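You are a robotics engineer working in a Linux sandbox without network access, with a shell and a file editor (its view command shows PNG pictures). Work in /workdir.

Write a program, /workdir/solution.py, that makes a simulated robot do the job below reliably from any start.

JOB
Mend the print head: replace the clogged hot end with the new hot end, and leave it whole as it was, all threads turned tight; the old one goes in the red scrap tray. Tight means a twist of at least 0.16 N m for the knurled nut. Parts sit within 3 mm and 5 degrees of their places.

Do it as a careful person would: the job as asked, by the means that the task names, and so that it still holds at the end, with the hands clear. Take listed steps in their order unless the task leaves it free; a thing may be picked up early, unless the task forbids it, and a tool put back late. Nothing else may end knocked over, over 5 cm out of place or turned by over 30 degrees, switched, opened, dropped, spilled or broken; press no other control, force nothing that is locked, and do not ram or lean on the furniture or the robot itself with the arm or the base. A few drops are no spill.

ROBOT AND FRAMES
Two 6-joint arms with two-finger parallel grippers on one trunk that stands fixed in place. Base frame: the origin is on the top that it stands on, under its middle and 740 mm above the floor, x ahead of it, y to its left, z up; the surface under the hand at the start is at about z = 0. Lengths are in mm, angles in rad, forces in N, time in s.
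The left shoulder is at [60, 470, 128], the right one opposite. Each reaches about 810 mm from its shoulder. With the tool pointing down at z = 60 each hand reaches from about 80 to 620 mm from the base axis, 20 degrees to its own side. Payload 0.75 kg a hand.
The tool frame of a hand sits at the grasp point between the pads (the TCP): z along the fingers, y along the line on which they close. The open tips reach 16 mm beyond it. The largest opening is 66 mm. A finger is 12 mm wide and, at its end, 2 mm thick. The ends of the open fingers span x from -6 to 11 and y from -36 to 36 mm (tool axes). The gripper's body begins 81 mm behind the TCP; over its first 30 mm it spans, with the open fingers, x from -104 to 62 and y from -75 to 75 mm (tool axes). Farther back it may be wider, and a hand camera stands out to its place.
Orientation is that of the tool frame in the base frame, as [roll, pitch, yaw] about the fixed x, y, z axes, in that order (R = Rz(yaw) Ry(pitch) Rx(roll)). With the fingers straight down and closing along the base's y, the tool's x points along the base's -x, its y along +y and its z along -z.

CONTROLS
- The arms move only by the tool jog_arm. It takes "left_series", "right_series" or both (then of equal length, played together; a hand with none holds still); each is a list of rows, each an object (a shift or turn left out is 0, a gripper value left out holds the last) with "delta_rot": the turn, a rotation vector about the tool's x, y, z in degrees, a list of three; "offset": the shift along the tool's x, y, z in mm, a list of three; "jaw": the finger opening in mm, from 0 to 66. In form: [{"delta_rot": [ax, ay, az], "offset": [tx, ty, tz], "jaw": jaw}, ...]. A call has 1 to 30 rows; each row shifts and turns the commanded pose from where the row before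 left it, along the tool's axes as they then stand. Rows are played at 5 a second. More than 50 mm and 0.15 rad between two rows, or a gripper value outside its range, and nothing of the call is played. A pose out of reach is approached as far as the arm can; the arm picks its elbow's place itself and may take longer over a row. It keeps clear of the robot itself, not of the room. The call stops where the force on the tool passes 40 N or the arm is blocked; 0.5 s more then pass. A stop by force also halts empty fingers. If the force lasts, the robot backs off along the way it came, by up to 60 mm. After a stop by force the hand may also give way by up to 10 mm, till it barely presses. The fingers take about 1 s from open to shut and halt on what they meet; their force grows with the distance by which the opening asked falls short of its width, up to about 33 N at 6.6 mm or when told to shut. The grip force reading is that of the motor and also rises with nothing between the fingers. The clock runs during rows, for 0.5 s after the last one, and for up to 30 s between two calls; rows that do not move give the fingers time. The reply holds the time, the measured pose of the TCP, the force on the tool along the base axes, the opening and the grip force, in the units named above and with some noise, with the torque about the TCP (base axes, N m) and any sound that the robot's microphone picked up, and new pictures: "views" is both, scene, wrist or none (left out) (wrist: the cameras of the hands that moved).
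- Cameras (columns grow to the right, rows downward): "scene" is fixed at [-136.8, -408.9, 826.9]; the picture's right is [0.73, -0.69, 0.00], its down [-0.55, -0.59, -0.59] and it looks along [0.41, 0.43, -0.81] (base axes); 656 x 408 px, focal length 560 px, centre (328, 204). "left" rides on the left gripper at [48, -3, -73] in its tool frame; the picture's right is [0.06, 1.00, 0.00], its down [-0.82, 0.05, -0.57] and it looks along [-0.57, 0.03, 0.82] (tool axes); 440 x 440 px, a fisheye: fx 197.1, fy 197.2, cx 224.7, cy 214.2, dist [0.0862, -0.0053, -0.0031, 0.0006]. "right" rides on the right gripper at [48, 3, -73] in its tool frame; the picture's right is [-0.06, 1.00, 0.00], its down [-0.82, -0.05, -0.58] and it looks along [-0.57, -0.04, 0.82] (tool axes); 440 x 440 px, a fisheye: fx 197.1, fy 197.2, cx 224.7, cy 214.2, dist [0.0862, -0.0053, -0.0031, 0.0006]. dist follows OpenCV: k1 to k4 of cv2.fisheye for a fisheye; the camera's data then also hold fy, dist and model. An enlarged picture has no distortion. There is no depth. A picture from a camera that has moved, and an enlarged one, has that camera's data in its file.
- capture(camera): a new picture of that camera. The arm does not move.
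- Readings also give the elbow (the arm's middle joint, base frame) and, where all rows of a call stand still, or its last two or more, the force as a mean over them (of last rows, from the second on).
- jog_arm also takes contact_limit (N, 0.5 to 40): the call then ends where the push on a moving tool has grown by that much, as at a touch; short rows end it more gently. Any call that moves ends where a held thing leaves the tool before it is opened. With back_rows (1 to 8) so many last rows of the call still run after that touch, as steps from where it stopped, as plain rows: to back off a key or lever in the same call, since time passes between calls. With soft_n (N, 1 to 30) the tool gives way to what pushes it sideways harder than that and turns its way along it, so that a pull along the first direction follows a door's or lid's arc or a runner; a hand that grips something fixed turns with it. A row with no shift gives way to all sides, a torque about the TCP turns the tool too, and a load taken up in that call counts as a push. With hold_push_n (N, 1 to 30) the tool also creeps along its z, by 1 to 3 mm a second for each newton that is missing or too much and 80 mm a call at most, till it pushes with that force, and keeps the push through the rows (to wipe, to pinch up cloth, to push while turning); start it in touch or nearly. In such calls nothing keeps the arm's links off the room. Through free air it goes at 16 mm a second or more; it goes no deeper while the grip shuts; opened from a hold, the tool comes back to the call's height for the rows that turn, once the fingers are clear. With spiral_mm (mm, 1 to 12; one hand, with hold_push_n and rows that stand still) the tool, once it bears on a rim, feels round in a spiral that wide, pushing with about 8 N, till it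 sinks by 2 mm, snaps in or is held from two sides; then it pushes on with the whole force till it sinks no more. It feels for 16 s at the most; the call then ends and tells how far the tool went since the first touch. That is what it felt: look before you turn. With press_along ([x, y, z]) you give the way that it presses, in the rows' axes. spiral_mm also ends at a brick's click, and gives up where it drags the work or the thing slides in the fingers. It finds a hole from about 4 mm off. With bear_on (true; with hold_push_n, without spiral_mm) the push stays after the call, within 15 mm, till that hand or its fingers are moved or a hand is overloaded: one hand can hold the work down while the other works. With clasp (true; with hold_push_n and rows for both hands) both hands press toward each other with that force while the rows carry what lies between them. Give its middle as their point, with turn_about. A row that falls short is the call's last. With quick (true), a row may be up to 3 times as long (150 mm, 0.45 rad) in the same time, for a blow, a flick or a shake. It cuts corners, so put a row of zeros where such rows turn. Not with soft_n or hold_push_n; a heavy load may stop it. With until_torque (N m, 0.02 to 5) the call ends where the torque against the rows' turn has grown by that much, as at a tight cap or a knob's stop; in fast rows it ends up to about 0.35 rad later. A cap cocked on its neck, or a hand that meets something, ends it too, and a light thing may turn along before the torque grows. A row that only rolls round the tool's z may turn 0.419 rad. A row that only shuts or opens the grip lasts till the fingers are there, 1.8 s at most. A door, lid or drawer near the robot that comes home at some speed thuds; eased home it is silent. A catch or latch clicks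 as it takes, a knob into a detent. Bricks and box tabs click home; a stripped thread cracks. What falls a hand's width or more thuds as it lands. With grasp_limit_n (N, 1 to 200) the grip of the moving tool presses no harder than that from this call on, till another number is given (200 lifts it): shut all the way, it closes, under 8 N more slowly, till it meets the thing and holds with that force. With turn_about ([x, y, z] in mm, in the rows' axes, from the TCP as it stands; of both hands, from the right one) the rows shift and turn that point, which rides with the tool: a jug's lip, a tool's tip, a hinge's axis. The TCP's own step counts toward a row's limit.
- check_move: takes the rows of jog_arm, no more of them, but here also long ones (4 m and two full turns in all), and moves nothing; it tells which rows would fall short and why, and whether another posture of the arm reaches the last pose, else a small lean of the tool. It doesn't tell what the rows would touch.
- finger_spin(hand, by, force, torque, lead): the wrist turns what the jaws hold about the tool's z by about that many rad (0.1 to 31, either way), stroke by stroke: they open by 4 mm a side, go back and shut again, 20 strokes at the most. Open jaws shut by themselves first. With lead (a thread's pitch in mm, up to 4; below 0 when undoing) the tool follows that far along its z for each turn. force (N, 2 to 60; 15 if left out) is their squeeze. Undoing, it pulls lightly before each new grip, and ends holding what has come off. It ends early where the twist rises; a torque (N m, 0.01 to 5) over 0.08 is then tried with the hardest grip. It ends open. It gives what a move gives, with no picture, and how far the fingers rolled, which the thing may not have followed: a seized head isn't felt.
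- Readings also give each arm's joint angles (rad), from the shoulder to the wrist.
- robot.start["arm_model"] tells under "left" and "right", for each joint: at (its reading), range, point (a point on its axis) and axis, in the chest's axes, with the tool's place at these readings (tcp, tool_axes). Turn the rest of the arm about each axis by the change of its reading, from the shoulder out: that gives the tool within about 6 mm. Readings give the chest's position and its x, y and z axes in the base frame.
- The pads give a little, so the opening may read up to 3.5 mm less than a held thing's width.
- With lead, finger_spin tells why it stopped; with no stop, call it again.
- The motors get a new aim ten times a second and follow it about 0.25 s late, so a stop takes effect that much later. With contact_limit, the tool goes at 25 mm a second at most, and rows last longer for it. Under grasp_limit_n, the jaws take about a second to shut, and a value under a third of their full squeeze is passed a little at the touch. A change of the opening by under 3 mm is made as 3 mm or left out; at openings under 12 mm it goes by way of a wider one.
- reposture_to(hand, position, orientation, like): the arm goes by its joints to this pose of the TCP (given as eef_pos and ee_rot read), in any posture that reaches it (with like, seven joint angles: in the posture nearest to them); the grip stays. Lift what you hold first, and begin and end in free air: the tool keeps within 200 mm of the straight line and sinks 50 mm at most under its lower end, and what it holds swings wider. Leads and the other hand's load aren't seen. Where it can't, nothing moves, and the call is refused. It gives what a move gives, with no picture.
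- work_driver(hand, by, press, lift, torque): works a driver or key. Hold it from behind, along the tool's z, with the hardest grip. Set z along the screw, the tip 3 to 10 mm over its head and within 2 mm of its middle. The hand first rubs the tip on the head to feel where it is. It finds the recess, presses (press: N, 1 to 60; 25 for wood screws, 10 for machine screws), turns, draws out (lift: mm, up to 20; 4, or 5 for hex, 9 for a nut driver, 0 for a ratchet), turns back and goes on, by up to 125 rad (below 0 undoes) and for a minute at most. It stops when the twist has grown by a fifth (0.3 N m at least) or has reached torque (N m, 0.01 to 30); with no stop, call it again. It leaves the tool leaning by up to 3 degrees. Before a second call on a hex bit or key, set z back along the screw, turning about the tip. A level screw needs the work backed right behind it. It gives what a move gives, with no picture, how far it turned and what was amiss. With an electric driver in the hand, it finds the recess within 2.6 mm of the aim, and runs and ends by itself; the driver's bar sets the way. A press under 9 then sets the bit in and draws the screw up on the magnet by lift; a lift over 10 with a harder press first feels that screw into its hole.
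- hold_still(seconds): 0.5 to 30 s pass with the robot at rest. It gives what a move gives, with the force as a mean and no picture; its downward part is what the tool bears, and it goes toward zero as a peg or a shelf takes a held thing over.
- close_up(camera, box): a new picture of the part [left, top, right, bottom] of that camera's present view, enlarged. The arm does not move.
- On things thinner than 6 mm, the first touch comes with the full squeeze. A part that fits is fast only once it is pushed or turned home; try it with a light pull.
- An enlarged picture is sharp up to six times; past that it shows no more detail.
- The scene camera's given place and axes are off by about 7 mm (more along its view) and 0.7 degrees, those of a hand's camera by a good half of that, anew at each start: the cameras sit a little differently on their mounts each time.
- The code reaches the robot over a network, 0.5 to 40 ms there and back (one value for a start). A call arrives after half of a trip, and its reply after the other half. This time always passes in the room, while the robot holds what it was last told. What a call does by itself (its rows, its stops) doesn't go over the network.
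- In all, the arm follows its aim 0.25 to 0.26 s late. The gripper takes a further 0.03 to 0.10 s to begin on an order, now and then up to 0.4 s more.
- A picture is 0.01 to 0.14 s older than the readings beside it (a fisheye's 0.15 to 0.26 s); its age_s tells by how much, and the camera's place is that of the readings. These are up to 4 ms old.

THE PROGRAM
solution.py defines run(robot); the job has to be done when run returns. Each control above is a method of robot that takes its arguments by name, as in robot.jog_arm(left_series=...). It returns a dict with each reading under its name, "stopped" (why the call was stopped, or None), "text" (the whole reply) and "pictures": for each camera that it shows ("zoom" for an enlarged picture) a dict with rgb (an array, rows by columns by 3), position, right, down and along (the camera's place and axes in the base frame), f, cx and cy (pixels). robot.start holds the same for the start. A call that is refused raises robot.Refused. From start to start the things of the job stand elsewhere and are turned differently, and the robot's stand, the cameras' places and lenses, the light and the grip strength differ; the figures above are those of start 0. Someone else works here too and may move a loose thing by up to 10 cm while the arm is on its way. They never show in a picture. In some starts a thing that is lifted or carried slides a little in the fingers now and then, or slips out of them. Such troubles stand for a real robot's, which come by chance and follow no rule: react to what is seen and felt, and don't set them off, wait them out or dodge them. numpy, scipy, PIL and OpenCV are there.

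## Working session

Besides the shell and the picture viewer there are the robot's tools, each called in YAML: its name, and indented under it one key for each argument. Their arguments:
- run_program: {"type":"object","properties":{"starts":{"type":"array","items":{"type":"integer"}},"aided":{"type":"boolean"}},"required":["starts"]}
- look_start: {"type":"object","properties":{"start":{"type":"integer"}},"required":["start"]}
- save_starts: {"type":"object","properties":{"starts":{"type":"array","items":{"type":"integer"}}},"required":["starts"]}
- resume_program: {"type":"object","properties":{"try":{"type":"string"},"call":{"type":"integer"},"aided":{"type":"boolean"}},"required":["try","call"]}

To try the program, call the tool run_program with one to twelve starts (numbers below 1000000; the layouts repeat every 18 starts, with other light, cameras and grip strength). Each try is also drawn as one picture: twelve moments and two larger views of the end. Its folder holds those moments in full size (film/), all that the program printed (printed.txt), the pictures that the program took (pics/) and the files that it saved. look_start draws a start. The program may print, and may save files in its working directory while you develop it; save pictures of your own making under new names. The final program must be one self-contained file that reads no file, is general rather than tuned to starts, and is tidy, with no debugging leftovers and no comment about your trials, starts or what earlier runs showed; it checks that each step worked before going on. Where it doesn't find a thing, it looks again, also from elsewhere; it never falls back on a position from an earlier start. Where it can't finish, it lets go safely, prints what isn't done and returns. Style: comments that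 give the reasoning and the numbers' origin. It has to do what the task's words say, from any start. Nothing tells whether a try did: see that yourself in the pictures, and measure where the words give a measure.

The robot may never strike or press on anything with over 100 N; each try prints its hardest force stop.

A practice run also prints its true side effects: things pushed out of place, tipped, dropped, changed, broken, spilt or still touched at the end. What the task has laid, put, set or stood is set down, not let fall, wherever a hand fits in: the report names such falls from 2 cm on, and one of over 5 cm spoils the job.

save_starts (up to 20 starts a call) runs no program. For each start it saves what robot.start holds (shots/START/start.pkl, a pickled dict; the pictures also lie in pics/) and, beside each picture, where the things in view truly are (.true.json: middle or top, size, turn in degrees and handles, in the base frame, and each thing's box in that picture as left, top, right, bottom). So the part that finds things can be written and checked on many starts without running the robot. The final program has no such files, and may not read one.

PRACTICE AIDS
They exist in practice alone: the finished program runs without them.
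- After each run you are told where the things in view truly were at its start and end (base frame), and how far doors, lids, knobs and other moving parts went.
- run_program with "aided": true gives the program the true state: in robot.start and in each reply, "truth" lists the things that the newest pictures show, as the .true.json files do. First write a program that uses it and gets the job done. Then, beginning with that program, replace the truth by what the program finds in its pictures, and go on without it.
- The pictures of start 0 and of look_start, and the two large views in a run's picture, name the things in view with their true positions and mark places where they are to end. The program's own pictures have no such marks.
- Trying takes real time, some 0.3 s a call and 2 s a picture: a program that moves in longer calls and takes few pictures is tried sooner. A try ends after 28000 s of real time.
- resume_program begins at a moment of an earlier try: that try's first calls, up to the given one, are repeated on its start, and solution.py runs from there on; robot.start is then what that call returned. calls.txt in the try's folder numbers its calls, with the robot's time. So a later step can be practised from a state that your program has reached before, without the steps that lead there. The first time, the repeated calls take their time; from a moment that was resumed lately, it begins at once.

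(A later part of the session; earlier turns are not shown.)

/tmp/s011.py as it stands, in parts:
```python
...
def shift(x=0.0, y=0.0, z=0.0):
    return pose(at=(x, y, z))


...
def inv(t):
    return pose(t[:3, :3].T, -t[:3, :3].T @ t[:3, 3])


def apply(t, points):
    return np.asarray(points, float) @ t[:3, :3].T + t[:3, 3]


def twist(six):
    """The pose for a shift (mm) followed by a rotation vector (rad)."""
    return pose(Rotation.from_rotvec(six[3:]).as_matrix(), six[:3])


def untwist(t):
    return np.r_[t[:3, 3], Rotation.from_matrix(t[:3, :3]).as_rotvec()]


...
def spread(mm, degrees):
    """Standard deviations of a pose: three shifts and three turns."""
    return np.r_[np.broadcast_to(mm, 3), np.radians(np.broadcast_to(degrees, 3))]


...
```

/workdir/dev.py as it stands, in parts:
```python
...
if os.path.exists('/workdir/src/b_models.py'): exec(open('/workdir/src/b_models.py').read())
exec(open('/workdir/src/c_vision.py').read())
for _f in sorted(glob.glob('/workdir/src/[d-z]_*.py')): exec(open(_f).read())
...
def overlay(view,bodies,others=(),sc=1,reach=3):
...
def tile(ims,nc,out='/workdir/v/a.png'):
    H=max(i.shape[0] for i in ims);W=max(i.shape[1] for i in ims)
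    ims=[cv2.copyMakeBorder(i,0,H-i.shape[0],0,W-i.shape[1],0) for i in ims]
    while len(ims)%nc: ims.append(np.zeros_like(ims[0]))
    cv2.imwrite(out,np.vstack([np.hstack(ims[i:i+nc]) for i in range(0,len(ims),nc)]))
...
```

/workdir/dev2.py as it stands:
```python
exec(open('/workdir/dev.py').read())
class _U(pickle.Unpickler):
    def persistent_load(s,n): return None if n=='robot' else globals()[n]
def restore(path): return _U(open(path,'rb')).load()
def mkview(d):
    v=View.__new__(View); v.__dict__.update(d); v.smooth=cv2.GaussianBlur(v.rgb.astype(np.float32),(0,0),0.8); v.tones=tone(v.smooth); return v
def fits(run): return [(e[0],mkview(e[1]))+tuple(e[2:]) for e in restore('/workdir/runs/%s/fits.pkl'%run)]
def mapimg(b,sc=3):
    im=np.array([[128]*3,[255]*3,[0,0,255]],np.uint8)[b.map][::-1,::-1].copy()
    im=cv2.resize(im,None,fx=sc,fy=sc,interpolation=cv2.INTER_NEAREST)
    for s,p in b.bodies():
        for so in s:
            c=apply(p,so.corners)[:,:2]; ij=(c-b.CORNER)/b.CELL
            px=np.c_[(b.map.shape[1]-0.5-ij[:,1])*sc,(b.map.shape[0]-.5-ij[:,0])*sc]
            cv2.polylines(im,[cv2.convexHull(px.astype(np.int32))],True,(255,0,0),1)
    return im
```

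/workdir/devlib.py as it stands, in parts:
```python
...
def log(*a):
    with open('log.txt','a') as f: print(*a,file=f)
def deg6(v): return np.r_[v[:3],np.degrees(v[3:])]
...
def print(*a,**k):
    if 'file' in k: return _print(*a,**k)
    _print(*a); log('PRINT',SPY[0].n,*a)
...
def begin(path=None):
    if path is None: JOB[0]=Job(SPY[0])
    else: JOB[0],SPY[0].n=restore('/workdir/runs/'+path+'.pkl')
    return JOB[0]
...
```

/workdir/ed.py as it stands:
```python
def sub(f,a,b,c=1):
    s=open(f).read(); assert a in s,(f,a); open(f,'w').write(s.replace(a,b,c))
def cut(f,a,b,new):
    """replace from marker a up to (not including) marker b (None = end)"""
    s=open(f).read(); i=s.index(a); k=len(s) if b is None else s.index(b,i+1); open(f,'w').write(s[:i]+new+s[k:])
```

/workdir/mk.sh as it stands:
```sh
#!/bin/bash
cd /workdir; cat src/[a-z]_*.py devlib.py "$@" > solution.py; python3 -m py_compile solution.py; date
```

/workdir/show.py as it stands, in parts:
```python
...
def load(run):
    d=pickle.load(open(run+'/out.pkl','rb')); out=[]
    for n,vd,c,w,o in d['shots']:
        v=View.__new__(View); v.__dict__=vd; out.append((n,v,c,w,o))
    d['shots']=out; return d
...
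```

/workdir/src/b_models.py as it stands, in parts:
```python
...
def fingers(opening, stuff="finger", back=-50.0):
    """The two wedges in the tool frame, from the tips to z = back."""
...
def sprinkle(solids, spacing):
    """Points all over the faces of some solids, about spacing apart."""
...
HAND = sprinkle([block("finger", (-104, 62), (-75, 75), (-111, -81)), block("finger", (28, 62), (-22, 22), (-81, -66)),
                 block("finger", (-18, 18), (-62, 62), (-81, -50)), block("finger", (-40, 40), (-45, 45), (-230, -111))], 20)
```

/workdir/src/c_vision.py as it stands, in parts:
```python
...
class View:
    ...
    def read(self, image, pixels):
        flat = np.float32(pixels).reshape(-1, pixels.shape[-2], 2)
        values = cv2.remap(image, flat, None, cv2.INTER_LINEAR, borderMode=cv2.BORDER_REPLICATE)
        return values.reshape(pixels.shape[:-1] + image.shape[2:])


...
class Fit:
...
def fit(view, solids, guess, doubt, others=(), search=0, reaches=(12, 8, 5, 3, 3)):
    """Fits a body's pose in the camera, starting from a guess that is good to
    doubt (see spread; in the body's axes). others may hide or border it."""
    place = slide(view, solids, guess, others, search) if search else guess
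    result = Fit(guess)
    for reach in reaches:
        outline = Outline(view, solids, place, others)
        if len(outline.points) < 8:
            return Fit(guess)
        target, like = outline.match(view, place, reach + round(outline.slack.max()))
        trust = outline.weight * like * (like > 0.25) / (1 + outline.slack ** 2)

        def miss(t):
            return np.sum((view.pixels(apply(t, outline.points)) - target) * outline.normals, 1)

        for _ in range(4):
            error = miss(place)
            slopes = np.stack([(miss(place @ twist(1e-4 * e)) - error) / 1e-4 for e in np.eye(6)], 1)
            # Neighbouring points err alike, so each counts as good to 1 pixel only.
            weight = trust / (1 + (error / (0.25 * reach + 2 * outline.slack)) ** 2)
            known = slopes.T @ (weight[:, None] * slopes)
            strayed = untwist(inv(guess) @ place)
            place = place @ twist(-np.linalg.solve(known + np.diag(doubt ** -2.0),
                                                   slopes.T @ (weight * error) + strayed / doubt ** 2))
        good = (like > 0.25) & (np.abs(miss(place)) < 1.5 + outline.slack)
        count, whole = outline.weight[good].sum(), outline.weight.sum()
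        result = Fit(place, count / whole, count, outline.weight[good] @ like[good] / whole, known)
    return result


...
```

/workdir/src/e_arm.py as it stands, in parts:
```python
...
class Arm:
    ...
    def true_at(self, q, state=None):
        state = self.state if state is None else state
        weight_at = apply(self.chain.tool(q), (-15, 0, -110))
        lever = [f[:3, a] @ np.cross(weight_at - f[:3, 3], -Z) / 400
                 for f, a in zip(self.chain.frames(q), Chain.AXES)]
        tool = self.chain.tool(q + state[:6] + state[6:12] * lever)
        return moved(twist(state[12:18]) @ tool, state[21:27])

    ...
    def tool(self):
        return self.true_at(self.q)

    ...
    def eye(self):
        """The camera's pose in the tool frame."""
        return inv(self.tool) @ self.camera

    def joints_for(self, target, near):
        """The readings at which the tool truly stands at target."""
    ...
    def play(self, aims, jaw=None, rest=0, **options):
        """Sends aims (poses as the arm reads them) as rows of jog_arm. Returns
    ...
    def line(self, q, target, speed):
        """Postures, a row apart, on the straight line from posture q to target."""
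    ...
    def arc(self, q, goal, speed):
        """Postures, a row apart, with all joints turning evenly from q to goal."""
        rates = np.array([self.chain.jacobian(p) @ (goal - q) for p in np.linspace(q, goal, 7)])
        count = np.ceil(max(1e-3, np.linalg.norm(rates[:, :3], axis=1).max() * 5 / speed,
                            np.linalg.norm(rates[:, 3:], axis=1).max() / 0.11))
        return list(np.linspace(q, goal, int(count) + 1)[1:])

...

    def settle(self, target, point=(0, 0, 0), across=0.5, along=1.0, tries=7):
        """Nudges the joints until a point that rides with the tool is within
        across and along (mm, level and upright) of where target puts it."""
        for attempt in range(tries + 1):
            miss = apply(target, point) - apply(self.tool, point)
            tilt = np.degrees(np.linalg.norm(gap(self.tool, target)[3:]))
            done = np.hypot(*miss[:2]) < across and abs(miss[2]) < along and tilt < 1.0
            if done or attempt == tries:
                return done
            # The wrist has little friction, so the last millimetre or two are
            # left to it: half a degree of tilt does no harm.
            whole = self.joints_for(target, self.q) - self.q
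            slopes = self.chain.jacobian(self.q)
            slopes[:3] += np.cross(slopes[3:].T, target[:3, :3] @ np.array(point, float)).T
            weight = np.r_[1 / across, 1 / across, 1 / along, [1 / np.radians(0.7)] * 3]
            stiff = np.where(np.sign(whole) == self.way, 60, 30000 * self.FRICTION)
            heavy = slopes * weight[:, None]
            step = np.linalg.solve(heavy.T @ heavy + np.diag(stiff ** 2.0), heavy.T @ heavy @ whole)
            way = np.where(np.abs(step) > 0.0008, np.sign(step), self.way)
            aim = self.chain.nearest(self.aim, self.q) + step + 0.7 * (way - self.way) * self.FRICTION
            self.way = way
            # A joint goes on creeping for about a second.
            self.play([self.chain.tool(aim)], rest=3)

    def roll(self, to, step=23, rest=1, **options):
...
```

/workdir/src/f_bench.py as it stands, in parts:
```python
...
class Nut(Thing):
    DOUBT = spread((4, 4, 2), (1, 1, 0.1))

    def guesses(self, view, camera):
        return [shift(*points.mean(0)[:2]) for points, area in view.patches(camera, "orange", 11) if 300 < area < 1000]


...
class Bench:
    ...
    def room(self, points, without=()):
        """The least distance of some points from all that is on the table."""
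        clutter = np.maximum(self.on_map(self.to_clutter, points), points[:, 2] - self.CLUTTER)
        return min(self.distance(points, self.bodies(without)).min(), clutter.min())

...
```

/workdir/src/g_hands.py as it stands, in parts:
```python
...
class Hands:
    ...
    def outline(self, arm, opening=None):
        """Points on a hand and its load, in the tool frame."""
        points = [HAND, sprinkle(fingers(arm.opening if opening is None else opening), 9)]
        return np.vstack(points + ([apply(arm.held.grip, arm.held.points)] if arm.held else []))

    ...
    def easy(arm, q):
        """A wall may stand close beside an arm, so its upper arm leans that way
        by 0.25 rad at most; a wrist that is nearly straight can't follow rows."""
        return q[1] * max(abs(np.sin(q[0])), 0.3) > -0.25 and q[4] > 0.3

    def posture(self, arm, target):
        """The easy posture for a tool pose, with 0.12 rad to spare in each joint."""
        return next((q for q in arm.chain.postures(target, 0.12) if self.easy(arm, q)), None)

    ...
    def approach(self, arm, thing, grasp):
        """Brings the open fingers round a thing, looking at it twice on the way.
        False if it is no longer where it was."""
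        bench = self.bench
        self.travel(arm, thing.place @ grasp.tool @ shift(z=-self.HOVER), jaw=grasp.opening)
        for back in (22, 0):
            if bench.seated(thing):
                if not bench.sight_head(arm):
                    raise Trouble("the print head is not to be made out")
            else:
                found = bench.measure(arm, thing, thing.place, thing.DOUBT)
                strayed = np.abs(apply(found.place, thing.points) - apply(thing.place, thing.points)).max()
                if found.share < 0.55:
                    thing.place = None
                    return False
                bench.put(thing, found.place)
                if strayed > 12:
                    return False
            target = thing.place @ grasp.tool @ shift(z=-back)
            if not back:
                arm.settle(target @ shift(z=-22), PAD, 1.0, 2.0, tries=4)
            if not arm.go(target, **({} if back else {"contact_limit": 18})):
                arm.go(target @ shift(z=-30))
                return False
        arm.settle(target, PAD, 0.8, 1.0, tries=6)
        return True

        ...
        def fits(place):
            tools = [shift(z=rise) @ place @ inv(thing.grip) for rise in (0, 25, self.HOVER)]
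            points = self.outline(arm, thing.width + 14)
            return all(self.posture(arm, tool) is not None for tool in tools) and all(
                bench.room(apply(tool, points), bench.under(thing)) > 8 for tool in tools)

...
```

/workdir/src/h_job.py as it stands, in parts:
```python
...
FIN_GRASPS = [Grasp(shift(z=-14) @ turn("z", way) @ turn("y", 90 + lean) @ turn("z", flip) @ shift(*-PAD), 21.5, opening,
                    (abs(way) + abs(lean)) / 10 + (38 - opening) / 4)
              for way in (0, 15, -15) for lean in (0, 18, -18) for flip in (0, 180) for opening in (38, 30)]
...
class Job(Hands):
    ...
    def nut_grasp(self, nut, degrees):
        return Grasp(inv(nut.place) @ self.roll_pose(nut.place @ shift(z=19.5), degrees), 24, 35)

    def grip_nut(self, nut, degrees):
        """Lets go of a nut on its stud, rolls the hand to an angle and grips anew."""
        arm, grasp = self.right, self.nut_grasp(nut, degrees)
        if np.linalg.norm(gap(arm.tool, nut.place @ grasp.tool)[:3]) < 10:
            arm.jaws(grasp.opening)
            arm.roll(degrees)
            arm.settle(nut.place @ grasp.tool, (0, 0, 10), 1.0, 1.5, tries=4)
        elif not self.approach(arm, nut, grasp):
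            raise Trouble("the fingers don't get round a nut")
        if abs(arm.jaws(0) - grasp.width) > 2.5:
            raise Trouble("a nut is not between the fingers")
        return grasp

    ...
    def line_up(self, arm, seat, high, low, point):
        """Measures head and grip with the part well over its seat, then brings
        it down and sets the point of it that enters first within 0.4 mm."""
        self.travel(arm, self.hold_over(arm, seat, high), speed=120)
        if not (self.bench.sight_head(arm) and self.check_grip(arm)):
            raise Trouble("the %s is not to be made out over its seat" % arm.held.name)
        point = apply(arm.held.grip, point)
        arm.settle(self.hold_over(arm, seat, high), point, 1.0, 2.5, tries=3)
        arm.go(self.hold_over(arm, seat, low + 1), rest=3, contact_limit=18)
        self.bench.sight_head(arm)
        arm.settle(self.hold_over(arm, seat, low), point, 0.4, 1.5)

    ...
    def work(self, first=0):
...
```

View /workdir/v/a.png

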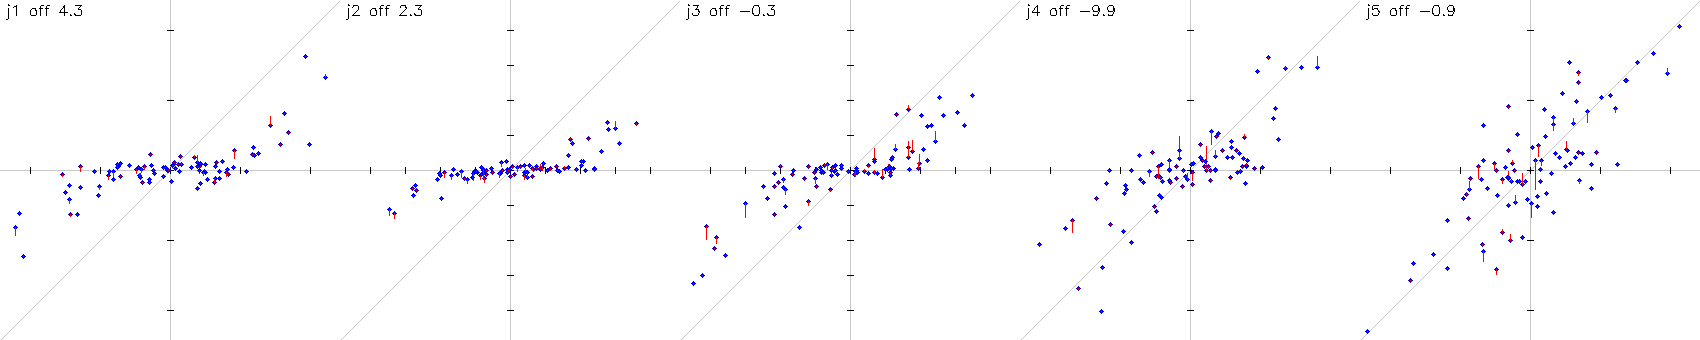

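```bash
cd /workdir && cat > t15.py <<'E'
import numpy as np
np.set_printoptions(precision=2,suppress=True,linewidth=200)
D=np.load('runs/026_start6/D.npy')*1e3
a,q0,q1,q2=D.transpose(1,0,2); e=a-q1; e-=e.mean(0)
print('sd',e.std(0)); print(np.corrcoef(e.T))
da=np.vstack([np.zeros(6),np.diff(a,axis=0)]); dq=q1-q0
for k in (3,4,5):
    X=np.c_[np.delete(e,k,1),da[:,k],np.sign(dq[:,k]),np.ones(len(e))]
    c=np.linalg.lstsq(X,e[:,k],rcond=None)[0]; print(k,c,(e[:,k]-X@c).std())
    print('  autocorr',[round(np.corrcoef(e[:-l,k],e[l:,k])[0,1],2) for l in (1,2,3,5)])
print(np.c_[da[:40,4],dq[:40,4],e[:40,4],da[:40,3],dq[:40,3],e[:40,3],dq[:40,5]].round(1))
E
python3 t15.py
```

```text
sd [3.62 6.29 5.68 2.53 2.57 1.46]
[[ 1.    0.05 -0.07  0.   -0.03 -0.14]
 [ 0.05  1.   -0.21  0.02  0.08  0.29]
 [-0.07 -0.21  1.    0.25 -0.11 -0.05]
 [ 0.    0.02  0.25  1.   -0.13 -0.21]
 [-0.03  0.08 -0.11 -0.13  1.   -0.08]
 [-0.14  0.29 -0.05 -0.21 -0.08  1.  ]]
3 [-0.01  0.06  0.11 -0.05 -0.42  0.34  0.08 -0.  ] 1.9788754248507707
  autocorr [np.float64(0.35), np.float64(0.02), np.float64(-0.07), np.float64(0.05)]
4 [-0.04  0.02 -0.05 -0.1  -0.21  0.26 -0.84  0.02] 2.3348090908672656
  autocorr [np.float64(0.26), np.float64(0.13), np.float64(0.15), np.float64(0.14)]
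5 [-0.06  0.06  0.02 -0.15 -0.1   0.   -0.3   0.01] 1.296549055553616
  autocorr [np.float64(0.66), np.float64(0.51), np.float64(0.35), np.float64(0.21)]
[[  0.    4.4   1.7   0.    2.7  -1.1   0.1]
 [ -1.2  -0.8   1.6  -3.9  -5.2   1.1  -0.6]
 [ -0.5   2.4  -1.3  -0.8   0.4  -0.1   0.7]
 [ -0.7  -4.5   2.5   5.8   8.   -2.3  -1.2]
 [  0.2   0.2   2.3  -3.4  -0.   -5.6  -0.2]
 [  2.2  -1.3   5.7   2.4  -0.9  -2.4   0.3]
 [ -3.1   1.4   1.2   4.3   1.    0.9  -0.2]
 [  6.3   6.4   0.4  -2.9  -0.5  -1.8   0. ]
 [ -0.6  -2.1   1.9  -4.4 -10.1   3.8   2.4]
 [ -3.9  -0.7  -1.3   3.1   7.2  -0.3  -1.9]
 [  2.2  -1.7   2.8  -1.7  -0.4  -1.7   0.8]
 [  0.5   4.9  -1.6  -6.2  -8.5   0.6  -1.3]
 [ -1.9  -5.3   1.9  -1.   -1.2   0.7  -0.7]
 [ -0.3  -3.1   4.7   1.4   2.6  -0.5  -1.2]
 [ -1.3   6.3  -2.8   6.6   4.4   1.8   1.4]
 [  2.2  -1.    0.5  -2.1  -0.   -0.3  -0.4]
 [  2.1   1.2   0.6  -3.3   1.1  -4.6  -0.9]
 [ -2.4   0.1  -1.9  -1.6  -6.9   0.7   2.1]
 [  0.5  -5.    3.6   3.2   2.3   1.6  -0.4]
 [  3.    0.4   5.8   3.8   0.2   5.   -0.4]
 [ -1.1   1.2   3.4  -4.2   0.9  -0.1  -0.1]
 [ -3.4  -2.4   2.5  -1.3   0.7  -2.1   0.3]
 [  5.3   8.4   0.4   5.4   0.7   3.5  -0.9]
 [  0.1  -1.9   2.4   1.4   7.   -2.1   0.2]
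 [ -3.5  -2.3   1.3  -0.8  -0.1  -2.7  -0.5]
 [  0.3   4.3  -3.3  -1.7  -0.1  -4.   -1.4]
 [  1.7  -2.6   1.   -6.7  -5.3  -5.4   0. ]
 [ -0.2   0.7   0.1   3.   -3.    0.7   1.2]
 [  2.4   0.5   2.4   2.1   0.9   1.9  -0.4]
 [ -7.1  -2.   -2.7   4.2   3.7   2.4   0.6]
 [  0.2   0.4  -3.   -1.2  -0.    1.3  -3.7]
 [ -4.4  -6.   -0.9  -1.5   0.4  -2.3  -0.7]
 [ -0.7   1.4  -3.    5.4   0.9   2.2   2.1]
 [ -1.4  -1.4  -3.   -3.5  -0.9  -0.4   0.4]
 [  2.6  -0.9  -0.1  -4.1  -1.6  -2.9   0.7]
 [  2.4   5.4  -3.1   3.1   0.4  -0.2  -1.1]
 [  1.8  -0.8  -0.5   9.3   7.3   1.8   1.3]
 [  4.3   1.2   2.5   0.5  -0.8   2.3   0.4]
 [  3.2   5.3   0.4  -8.2  -1.   -4.9   0.5]
 [-11.  -12.6   2.   -3.4  -3.6  -4.7  -1.6]]
```

```bash
cd /workdir
python3 - <<'E'
exec(open('/workdir/ed.py').read())
sub('src/e_arm.py','''            # A joint goes on creeping for about a second.
            self.play([self.chain.tool(aim)], rest=3)
''','''            self.play([self.chain.tool(aim)], rest=1)
''')
sub('src/e_arm.py','across=0.5, along=1.0, tries=7','across=0.7, along=1.5, tries=6')
sub('src/e_arm.py','''            step = np.linalg.solve(heavy.T @ heavy + np.diag(stiff ** 2.0), heavy.T @ heavy @ whole)
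''','''            # Each move scatters by 0.5 mm, so only three quarters of a miss are made up.
            step = 0.75 * np.linalg.solve(heavy.T @ heavy + np.diag(stiff ** 2.0), heavy.T @ heavy @ whole)
''')
sub('src/h_job.py','point, 0.4, 1.5)','point)')
sub('src/h_job.py','within 0.4 mm','over its hole')
sub('src/h_job.py','(0, 0, 10), 1.0, 1.5, tries=4','(0, 0, 10), 1.2, 1.5, tries=4')
sub('src/h_job.py','point, 1.0, 2.5, tries=3','point, 1.2, 2.5, tries=3')
sub('src/g_hands.py','PAD, 1.0, 2.0, tries=4','PAD, 1.2, 2.5, tries=4')
sub('src/g_hands.py','PAD, 0.8, 1.0, tries=6','PAD, 1.0, 1.0')
cut('src/c_vision.py','''        for _ in range(4):
            error = miss(place)''','''        good = ''','''        # Blur and teeth may make all of the outline a little too wide or narrow.
        bias, priors = 0.0, np.r_[doubt, 0.3 + 0.6 * outline.slack.mean()] ** -2.0
        for _ in range(4):
            error = miss(place) + bias
            slopes = np.stack([(miss(place @ twist(1e-4 * e)) + bias - error) / 1e-4 for e in np.eye(6)] + [error * 0 + 1], 1)
            # Neighbouring points err alike, so each counts as good to 1 pixel only.
            weight = trust / (1 + (error / (0.25 * reach + 2 * outline.slack)) ** 2)
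            known = slopes.T @ (weight[:, None] * slopes)
            strayed = np.r_[untwist(inv(guess) @ place), bias]
            step = -np.linalg.solve(known + np.diag(priors), slopes.T @ (weight * error) + strayed * priors)
            place, bias = place @ twist(step[:6]), bias + step[6]
        known = known[:6, :6] - np.outer(known[6, :6], known[6, :6]) / (known[6, 6] + priors[6])
''')
sub('src/c_vision.py','(np.abs(miss(place)) < 1.5 + outline.slack)','(np.abs(miss(place) + bias) < 1.5 + outline.slack)')
sub('src/f_bench.py','DOUBT = spread((4, 4, 2), (1, 1, 0.1))','DOUBT = spread((4, 4, 1), (1, 1, 0.1))')
E
cat > t14b.py <<'E'
exec(open('dev2.py').read())
F=fits(sys.argv[1]); want=[int(a) for a in sys.argv[2:]]
ims=[]
for e in F:
    if e[0] in want:
        n,v,s,g,d,o,se,p,sh,c=e
        if len(s)==1 and d[2]==2: d=Nut.DOUBT
        f=fit(v,s,g,d,o,se)
        print(n,se,'old %.2f'%sh,deg6(untwist(inv(g)@p)),'new %.2f %.2f'%(f.share,f.merit),deg6(untwist(inv(g)@f.place)))
        im=overlay(v,[(s,f.place)],o); cv2.putText(im,'%d %.2f'%(n,f.share),(5,20),0,0.6,(0,255,255),2); ims.append(im)
tile(ims[:8],4)
E
python3 t14b.py 025_start6 317 319 431 433 328 327 445 552
```

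```text
317 0 old 0.81 [-3.39 -1.6  -6.07 -1.61  0.11  0.  ] new 0.79 0.54 [-3.27  0.34 -0.41 -0.91  0.85  0.  ]
317 48 old 0.82 [-3.39 -1.58 -6.03 -1.61  0.13  0.  ] new 0.75 0.52 [-3.24  0.45 -0.33 -1.01  1.1   0.  ]
319 0 old 0.86 [0.74 2.29 5.53 0.08 0.78 0.01] new 0.80 0.47 [0.44 0.19 0.67 0.14 1.05 0.  ]
319 48 old 0.86 [0.74 2.29 5.53 0.08 0.78 0.01] new 0.80 0.48 [0.4  0.2  0.67 0.15 1.15 0.  ]
327 0 old 0.87 [-0.2  -0.44 -0.24 -0.2  -0.13 -0.1 ] new 0.87 0.57 [-0.21 -0.43 -0.28 -0.2  -0.13 -0.1 ]
328 0 old 1.00 [-0.31  0.13 -0.45  0.02  1.56 -0.15] new 1.00 0.69 [-0.5   0.1  -0.07  0.04  1.6  -0.16]
431 0 old 0.79 [-1.89 -3.32 -7.41 -1.31 -0.37  0.  ] new 0.93 0.58 [-2.72 -0.49 -0.17 -0.29  0.09  0.  ]
431 48 old 0.90 [-2.66 -1.3  -2.86 -0.62  0.5   0.  ] new 0.93 0.58 [-2.72 -0.48 -0.17 -0.29  0.08  0.  ]
433 0 old 0.96 [ 0.04  0.59  1.62 -0.09 -0.38  0.  ] new 0.96 0.58 [ 0.23  0.    0.18 -0.07 -0.31  0.  ]
433 48 old 0.95 [ 0.04  0.55  1.53 -0.03 -0.38  0.  ] new 0.96 0.58 [ 0.23 -0.    0.18 -0.07 -0.31  0.  ]
445 0 old 0.98 [-0.53  0.09  0.17 -0.    1.56 -0.05] new 0.98 0.67 [-0.6   0.09  0.34  0.    1.51 -0.05]
552 0 old 0.98 [ 0.15 -0.25 -0.55 -0.08 -0.14 -0.5 ] new 0.98 0.68 [ 0.13 -0.26 -0.43 -0.07 -0.14 -0.5 ]
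552 48 old 0.98 [ 0.15 -0.25 -0.55 -0.08 -0.14 -0.5 ] new 0.98 0.68 [ 0.13 -0.26 -0.43 -0.07 -0.14 -0.5 ]
```

View /workdir/v/a.png

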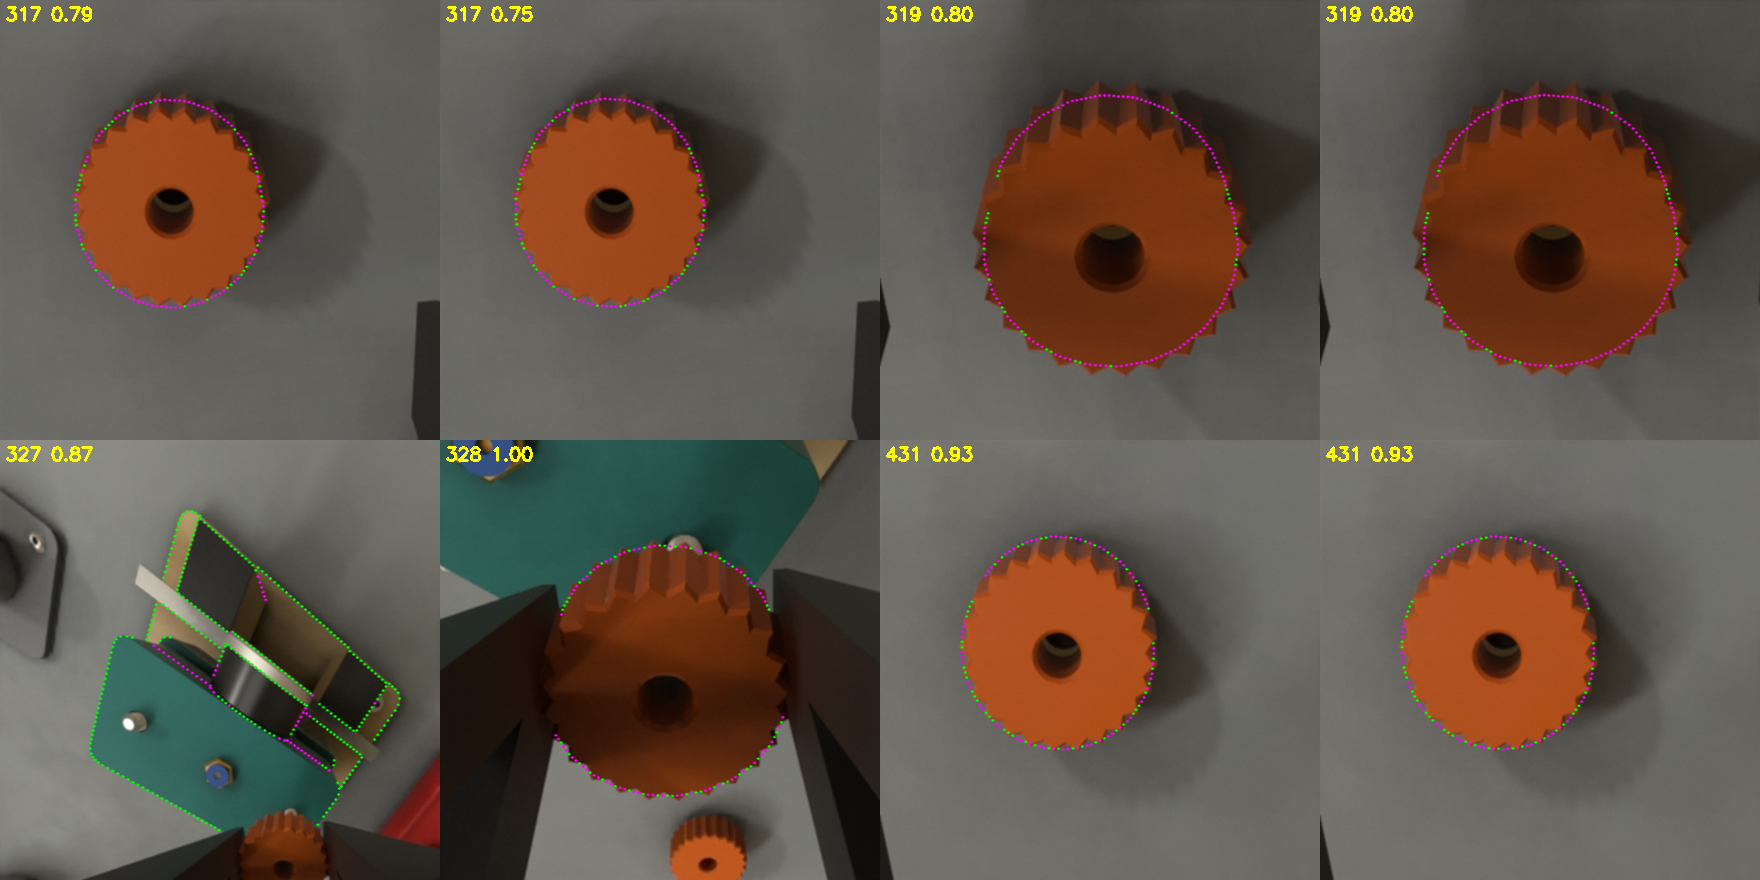

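```bash
cd /workdir && sed -i 's/DOUBT = spread((4, 4, 1), (1, 1, 0.1))/DOUBT = spread((4, 4, 1), (0.3, 0.3, 0.1))/' src/f_bench.py && cat > exp.py <<'E'
def run2(robot):
    begin().work()
E
cp exp.py full.py; ./mk.sh exp.py
```

```text
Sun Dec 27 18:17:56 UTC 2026
```

run_program:
  starts: [1,16]
  aided: true

```text
start 1: the program ran to its end; ended at 176 s after 107 calls; force stops 0; side effects: none; picture: runs/027_start1/film.png
truly, at the start (base frame, mm): new hot end middle [260.0, 49.0, 12.0], turned 128.0 degrees; extruder middle [248.0, -40.0, 94.0], turned -90.0 degrees; knurled nut middle [241.0, -12.0, 116.0], turned -90.0 degrees; knurled nut middle [241.0, -68.0, 116.0], turned -90.0 degrees; scrap top [256.0, -215.0, 4.0], turned -87.0 degrees; red scrap tray middle [256.0, -215.0, 16.0], turned -87.0 degrees; spacer middle [303.0, 218.0, 6.0], turned -99.0 degrees; planet gear middle [234.0, 221.0, 11.0], turned -72.0 degrees; spacer middle [372.0, 217.0, 6.0], turned -101.0 degrees; print head leaflet middle [566.0, -91.0, 133.0], turned -103.0 degrees; crank middle [438.0, 209.0, 16.0], turned -82.0 degrees; planet gear middle [302.0, 286.0, 11.0], turned -77.0 degrees; planet gear middle [239.0, 287.0, 11.0], turned -115.0 degrees; spacer middle [371.0, 284.0, 6.0], turned -92.0 degrees; thumb nut middle [437.0, 280.0, 8.0], turned -90.0 degrees; brass bush middle [303.0, 350.0, 11.0], turned -109.0 degrees
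truly, at the end (base frame, mm): new hot end middle [260.0, 49.0, 12.0], turned 128.0 degrees; extruder middle [248.0, -40.0, 94.0], turned -90.0 degrees; knurled nut middle [241.0, -12.0, 116.0], turned -90.0 degrees; knurled nut middle [137.0, -81.0, 8.0], turned 135.0 degrees; scrap top [256.0, -215.0, 4.0], turned -87.0 degrees; sun gear middle [365.0, 415.0, 24.0], turned -72.0 degrees; brass bush middle [304.0, 411.0, 11.0], turned -76.0 degrees; large bearing middle [438.0, 350.0, 4.0], turned -83.0 degrees; brass bush middle [303.0, 350.0, 11.0], turned -109.0 degrees; gearbox leaflet middle [624.0, 540.0, 133.0], turned -90.0 degrees; spacer middle [371.0, 284.0, 6.0], turned -92.0 degrees; thumb nut middle [437.0, 280.0, 8.0], turned -90.0 degrees; gearbox base middle [299.0, 540.0, 32.0], turned -90.0 degrees; planet gear middle [302.0, 286.0, 11.0], turned -77.0 degrees; large bearing middle [235.0, 415.0, 4.0], turned -97.0 degrees; brass bush middle [237.0, 350.0, 11.0], turned -109.0 degrees
trying again: the right arm finds no free way
trying again: the right arm finds no free way
trying again: the right arm finds no free way
trying again: the right arm finds no free way
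not done: take off the second nut; take off the extruder; put the clogged hot end in the tray; fit the new hot end; put the extruder back; screw on the first nut; screw on the second nut; check the print head

start 16: the program ran to its end; ended at 399 s after 245 calls; force stops 0; side effects: none; picture: runs/027_start16/film.png
truly, at the start (base frame, mm): new hot end middle [320.0, -92.0, 17.0], turned -89.0 degrees; extruder middle [248.0, -90.0, 94.0], turned -90.0 degrees; knurled nut middle [241.0, -62.0, 116.0], turned -90.0 degrees; knurled nut middle [241.0, -118.0, 116.0], turned -90.0 degrees; scrap top [256.0, -265.0, 4.0], turned -87.0 degrees; sun gear middle [365.0, 365.0, 24.0], turned -72.0 degrees; gearbox base middle [299.0, 490.0, 32.0], turned -90.0 degrees; gearbox leaflet middle [625.0, 490.0, 133.0], turned -90.0 degrees; thumb nut middle [430.0, 362.0, 8.0], turned -90.0 degrees; red scrap tray middle [256.0, -265.0, 16.0], turned -87.0 degrees; brass bush middle [304.0, 361.0, 11.0], turned -76.0 degrees; print head leaflet middle [469.0, -189.0, 133.0], turned -93.0 degrees; thumb nut middle [366.0, 300.0, 8.0], turned -90.0 degrees; large bearing middle [438.0, 300.0, 4.0], turned -83.0 degrees; brass bush middle [303.0, 300.0, 11.0], turned -109.0 degrees; large bearing middle [235.0, 365.0, 4.0], turned -97.0 degrees
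truly, at the end (base frame, mm): new hot end middle [320.0, -92.0, 17.0], turned -89.0 degrees; extruder middle [114.0, -215.0, 18.0], turned 0.0 degrees; knurled nut middle [149.0, -17.0, 8.0], turned 77.0 degrees; knurled nut middle [137.0, -125.0, 8.0], turned 153.0 degrees; clogged hot end middle [265.0, -260.0, 16.0], turned 10.0 degrees; scrap top [256.0, -265.0, 4.0], turned -87.0 degrees; brass bush middle [304.0, 361.0, 11.0], turned -76.0 degrees; gearbox base middle [299.0, 490.0, 32.0], turned -90.0 degrees; print head leaflet middle [469.0, -189.0, 133.0], turned -93.0 degrees; brass bush middle [303.0, 300.0, 11.0], turned -109.0 degrees; large bearing middle [235.0, 365.0, 4.0], turned -97.0 degrees; large bearing middle [438.0, 300.0, 4.0], turned -83.0 degrees; gearbox leaflet middle [625.0, 490.0, 133.0], turned -90.0 degrees; red scrap tray middle [256.0, -265.0, 16.0], turned -87.0 degrees; brass bush middle [237.0, 300.0, 11.0], turned -109.0 degrees; spacer middle [371.0, 234.0, 6.0], turned -92.0 degrees
trying again: stopped in row 15 (right hand): the arm was blocked (hand on something outside); the commanded pose is now the measured one
trying again: the right arm finds no free way
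trying again: there is no room to grip the new hot end
trying again: there is no room to grip the new hot end
trying again: there is no room to grip the new hot end
trying again: there is no room to grip the new hot end
not done: fit the new hot end; put the extruder back; screw on the first nut; screw on the second nut; check the print head
```

```bash
cd /workdir; cat > lg.sh <<'E'
#!/bin/bash
# short log: leaves out routine lines
cat /workdir/runs/$1*/log.txt | grep -v "touch-go True\|stroke False\|sight True 0.[89]\|^   pull\|rise [01]\.\|rise -0\|torque grew" | cut -c1-${2:-170}
E
chmod +x lg.sh; ./lg.sh 027; echo; ./lg.sh 028
```

```text
  6 measure scrap tray 0.74 n95 [ 1.7 -0.7 -1.5 -0.   0.2 -0.2]
  10 sight True 0.72 n44 [-12.3  -2.    9.4  -1.9   0.4  -0.4]
  12 measure new hot end 0.27 n29 [-0.2 -0.9  0.6  1.8  1.5  1.7]
  13 measure new hot end 0.68 n106 [-0.8  1.2 -2.5  0.9 -2.  -1.9]
== s1 call 13 t 14
   rise 7.4
  89 grip 0.99 n113 [-0.8  0.  -0.2  0.1  1.1 -0.2]
  92 grip 1.00 n114 [ 0.  -0.   0.1  0.1  0.5 -0.2]
== s2 call 97 t 150
PRINT 97 trying again: the right arm finds no free way
PRINT 99 trying again: the right arm finds no free way
PRINT 101 trying again: the right arm finds no free way
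PRINT 103 trying again: the right arm finds no free way
PRINT 105 not done: take off the second nut; take off the extruder; put the clogged hot end in the tray; fit the new hot end; put the extruder back; screw on the first nu
  6 measure scrap tray 0.89 n69 [ 1.6 -1.  -1.2 -0.4  0.8 -0.7]
  7 measure new hot end 0.86 n42 [ 3.5  8.7  2.4 -4.3 11.8 -8.4]
== s1 call 12 t 13
   STOP 26 stopped in row 15 (right hand): the arm was blocked (hand on something outside); the commanded pose is now the measured one
PRINT 26 trying again: stopped in row 15 (right hand): the arm was blocked (hand on something outside); the commanded pose is now the measured one
   rise 3.5
  97 grip 0.99 n113 [-0.2  0.   0.  -0.   0.8  0. ]
== s2 call 103 t 158
   rise 3.5
  184 grip 1.00 n114 [-0.4  0.   0.4 -0.1  0.1  0.1]
== s3 call 189 t 300
PRINT 199 trying again: the right arm finds no free way
  203 grip 0.98 n216 [-0.1 -0.  -0.2  0.2 -0.2 -0.1]
  206 grip 0.95 n209 [ 0. -0.  0.  0.  0. -0.]
== s4 call 210 t 336
  230 measure scrap tray 1.00 n193 [-0.2  1.   1.   0.2  0.2  0.1]
  231 grip 0.65 n132 [-0.2  0.   1.  -0.1  1.5 -0.2]
== s5 call 236 t 378
PRINT 236 trying again: there is no room to grip the new hot end
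PRINT 238 trying again: there is no room to grip the new hot end
PRINT 240 trying again: there is no room to grip the new hot end
PRINT 242 trying again: there is no room to grip the new hot end
PRINT 244 not done: fit the new hot end; put the extruder back; screw on the first nut; screw on the second nut; check the print head
cat: '/workdir/runs/028*/log.txt': No such file or directory
```

```bash
cd /workdir && sed -i 's#runs/$1\*/log.txt#runs/$1*/log.txt#' lg.sh && head -12 runs/027_start16/log.txt | cut -c1-200; sed -n 17,30p runs/027_start16/calls.txt; cat > t13.py <<'E'
exec(open('dev2.py').read())
j,n=restore('runs/027_start1/ck_s2.pkl'); b=j.bench; arm=j.right
print(arm.q, arm.tool[:3,3])
target=b.nuts[1].place@j.nut_grasp(b.nuts[1],150).tool@shift(z=-70)
near=j.posture(arm,target); points=j.outline(arm,35); here=arm.tool
for height in np.arange(150,360,60):
    up = arm.line(arm.q, shift(z=max(height - here[2, 3], 0)) @ here, 80)
    above = arm.joints_for(shift(z=max(height - target[2, 3], 0)) @ target, near)
    across = arm.arc(up[-1], above, 120)
    passes = [apply(arm.true_at(q), points) for q in across]
    print(height,all(j.easy(arm,q) for q in across),np.array([b.room(p) for p in passes]).round(0))
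im=mapimg(b,2)
j,n=restore('runs/027_start16/ck_s5.pkl'); b=j.bench
print(b.new.place, b.head[:3,3])
cv2.imwrite('v/a.png',np.hstack([im,mapimg(b,2),cv2.resize(cv2.imread('runs/027_start16/pics/008_zoom.png'),(300,300))]))
E
python3 t13.py; ls runs/027_start16/film
```

```text
  4 sight True 0.90 n59 [ 0.3 -0.3  0.8  0.1  0.1  0.1]
  5 sight True 0.92 n540 [ 2.1 -0.8  0.4  0.   0.6  0.4]
  6 measure scrap tray 0.89 n69 [ 1.6 -1.  -1.2 -0.4  0.8 -0.7]
  7 measure new hot end 0.86 n42 [ 3.5  8.7  2.4 -4.3 11.8 -8.4]
  11 sight True 0.93 n61 [ 8.   0.7  1.9  0.1  0.5 -1.8]
  12 sight True 0.94 n386 [ 8.4 -4.6 -1.8  0.5  0.5 -1.1]
== s1 call 12 t 13
  15 sight True 0.90 n512 [-1.3  0.2 -1.5  0.1  0.3  0.1]
  17 sight True 0.92 n437 [-0.2  0.1  0.   0.   0.   0. ]
  19 touch-go True miss [ 1.3 -0.2  1.3 -0.2 -0.4  0.1] F [0.8 0.8 2.8]
   rise -0.0
   STOP 26 stopped in row 15 (right hand): the arm was blocked (hand on something outside); the commanded pose is now the measured one
17 23.4 s close_up
18 24.5 s jog_arm
19 26.1 s jog_arm
20 27.0 s jog_arm
21 28.5 s jog_arm
22 32.1 s jog_arm
23 33.4 s jog_arm
24 34.1 s jog_arm
25 35.4 s jog_arm
26 39.1 s jog_arm
27 40.4 s jog_arm
28 43.2 s jog_arm
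29 45.3 s jog_arm
30 45.3 s close_up
[ 1.33  0.27  1.79  0.07  1.12 -2.4 ] [130.9  -81.89  60.11]
150 True [27. 16.  5. -1.  4. 14. 21. 26. 28. 29. 26. 21. 14. 11. 15. 25. 39. 39. 40. 39. 38. 36. 37. 38. 39. 40. 41. 42. 43. 44. 45. 46. 47. 48. 49. 49. 50. 51. 52. 53. 54. 55. 55. 56. 57. 58. 59.]
210 True [27. 17.  5. -0.  4. 14. 21. 26. 29. 29. 27. 22. 15. 11. 14. 24. 37. 50. 60. 68. 73. 74. 74. 74. 69. 65. 63. 65. 68. 74. 74. 74. 73. 73. 73. 73. 73. 73. 72. 72. 72. 72. 71. 71. 71. 70. 70.]
270 True [ 27.  16.   5.  -1.   4.  14.  21.  26.  28.  29.  26.  21.  14.  10.  15.  26.  39.  51.  61.  68.  74.  76.  76.  74.  68.  65.  63.  65.  69.  76.  84.  94. 104. 109. 114. 114. 113. 109. 103.
  97.  94.  94.  95.  98. 105. 112. 113.]
00_0s.png
01_27s.png
02_45s.png
03_69s.png
04_93s.png
05_114s.png
06_144s.png
07_175s.png
08_223s.png
09_277s.png
10_325s.png
11_399s.pngTraceback (most recent call last):
  File "/workdir/t13.py", line 8, in <module>
    above = arm.joints_for(shift(z=max(height - target[2, 3], 0)) @ target, near)
  File "<string>", line 102, in joints_for
Unreachable: a pose is out of the right arm's reach
```

View /workdir/v/a.png

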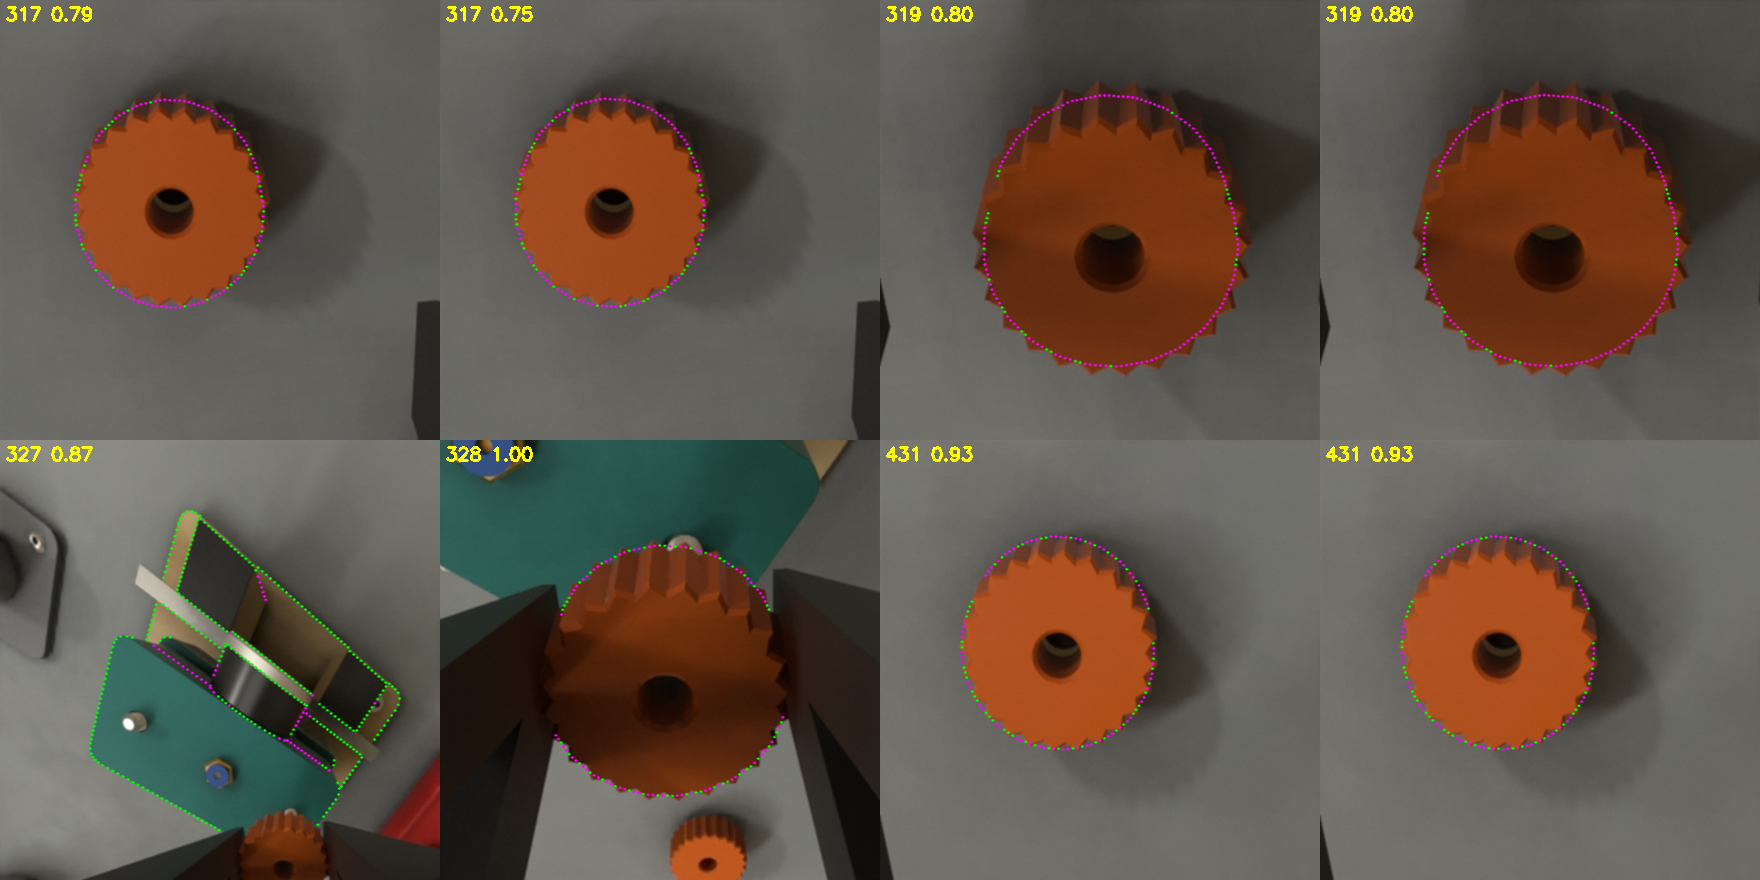

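```bash
cd /workdir && cat > t13.py <<'E'
exec(open('dev2.py').read())
j,n=restore('runs/027_start16/ck_s5.pkl'); b=j.bench
print(b.new.place, b.head[:3,3])
F=fits('027_start16'); e=[e for e in F if e[0]==7][-1]
n,v,s,g,d,o,se,p,sh,c=e
im=mapimg(b,2)
tile([im,overlay(v,[(s,p)],o),cv2.imread('runs/027_start16/pics/004_right.png'),cv2.imread('shots/16/pics/000_scene.png')[:,100:550]],4)
for g in FIN_GRASPS[::2]:
    ways=[b.new.place@g.tool@shift(z=-k) for k in (0,15,35,70)]
    print([[j.posture(a,w) is not None for w in ways[::3]] for a in j.arms.values()],[[round(float(b.room(apply(w,pts),[b.new]))) for w in ways] for pts in (HAND,sprinkle(fingers(g.opening),6))])
E
python3 t13.py
```

```text
[[  -0.34    0.11   -0.93  318.03]
 [  -0.07   -0.99   -0.09 -101.13]
 [  -0.94    0.04    0.34   16.19]
 [   0.      0.      0.      1.  ]] [255.23 -96.07   0.  ]
[[True, True], [False, False]] [[-16, -14, -11, -7], [4, 10, 13, 32]]
[[True, True], [False, False]] [[-62, -61, -59, -55], [4, 8, 13, 22]]
[[True, True], [False, False]] [[0, 2, 21, 45], [-5, -2, 4, 14]]
[[True, True], [False, False]] [[-27, -21, -12, 2], [1, 3, 7, 14]]
[[True, False], [False, False]] [[-49, -52, -55, -62], [0, 2, -2, -8]]
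[[True, False], [False, False]] [[-61, -68, -74, -73], [-5, -8, -11, -18]]
[[True, False], [False, False]] [[-11, -9, -6, -1], [2, 7, 12, 25]]
[[True, False], [False, False]] [[-59, -56, -54, -49], [2, 6, 12, 26]]
[[True, True], [True, True]] [[-4, 4, 12, 41], [-9, -6, 0, 8]]
[[True, True], [True, True]] [[-22, -15, -7, 9], [-2, 0, 2, 9]]
[[False, False], [False, False]] [[-44, -47, -50, -56], [0, 0, 1, -4]]
[[False, False], [False, False]] [[-69, -75, -73, -73], [-2, -5, -8, -14]]
[[True, True], [False, False]] [[-20, -19, -17, -14], [7, 12, 14, 26]]
[[True, True], [False, False]] [[-65, -65, -64, -61], [4, 8, 13, 17]]
[[True, True], [False, False]] [[2, 2, 19, 39], [-2, 1, 7, 17]]
[[True, True], [False, False]] [[-32, -27, -19, -5], [6, 8, 12, 18]]
[[True, True], [False, False]] [[-55, -57, -61, -69], [0, -1, -6, -13]]
[[True, True], [False, False]] [[-61, -71, -74, -75], [-8, -11, -15, -23]]
```

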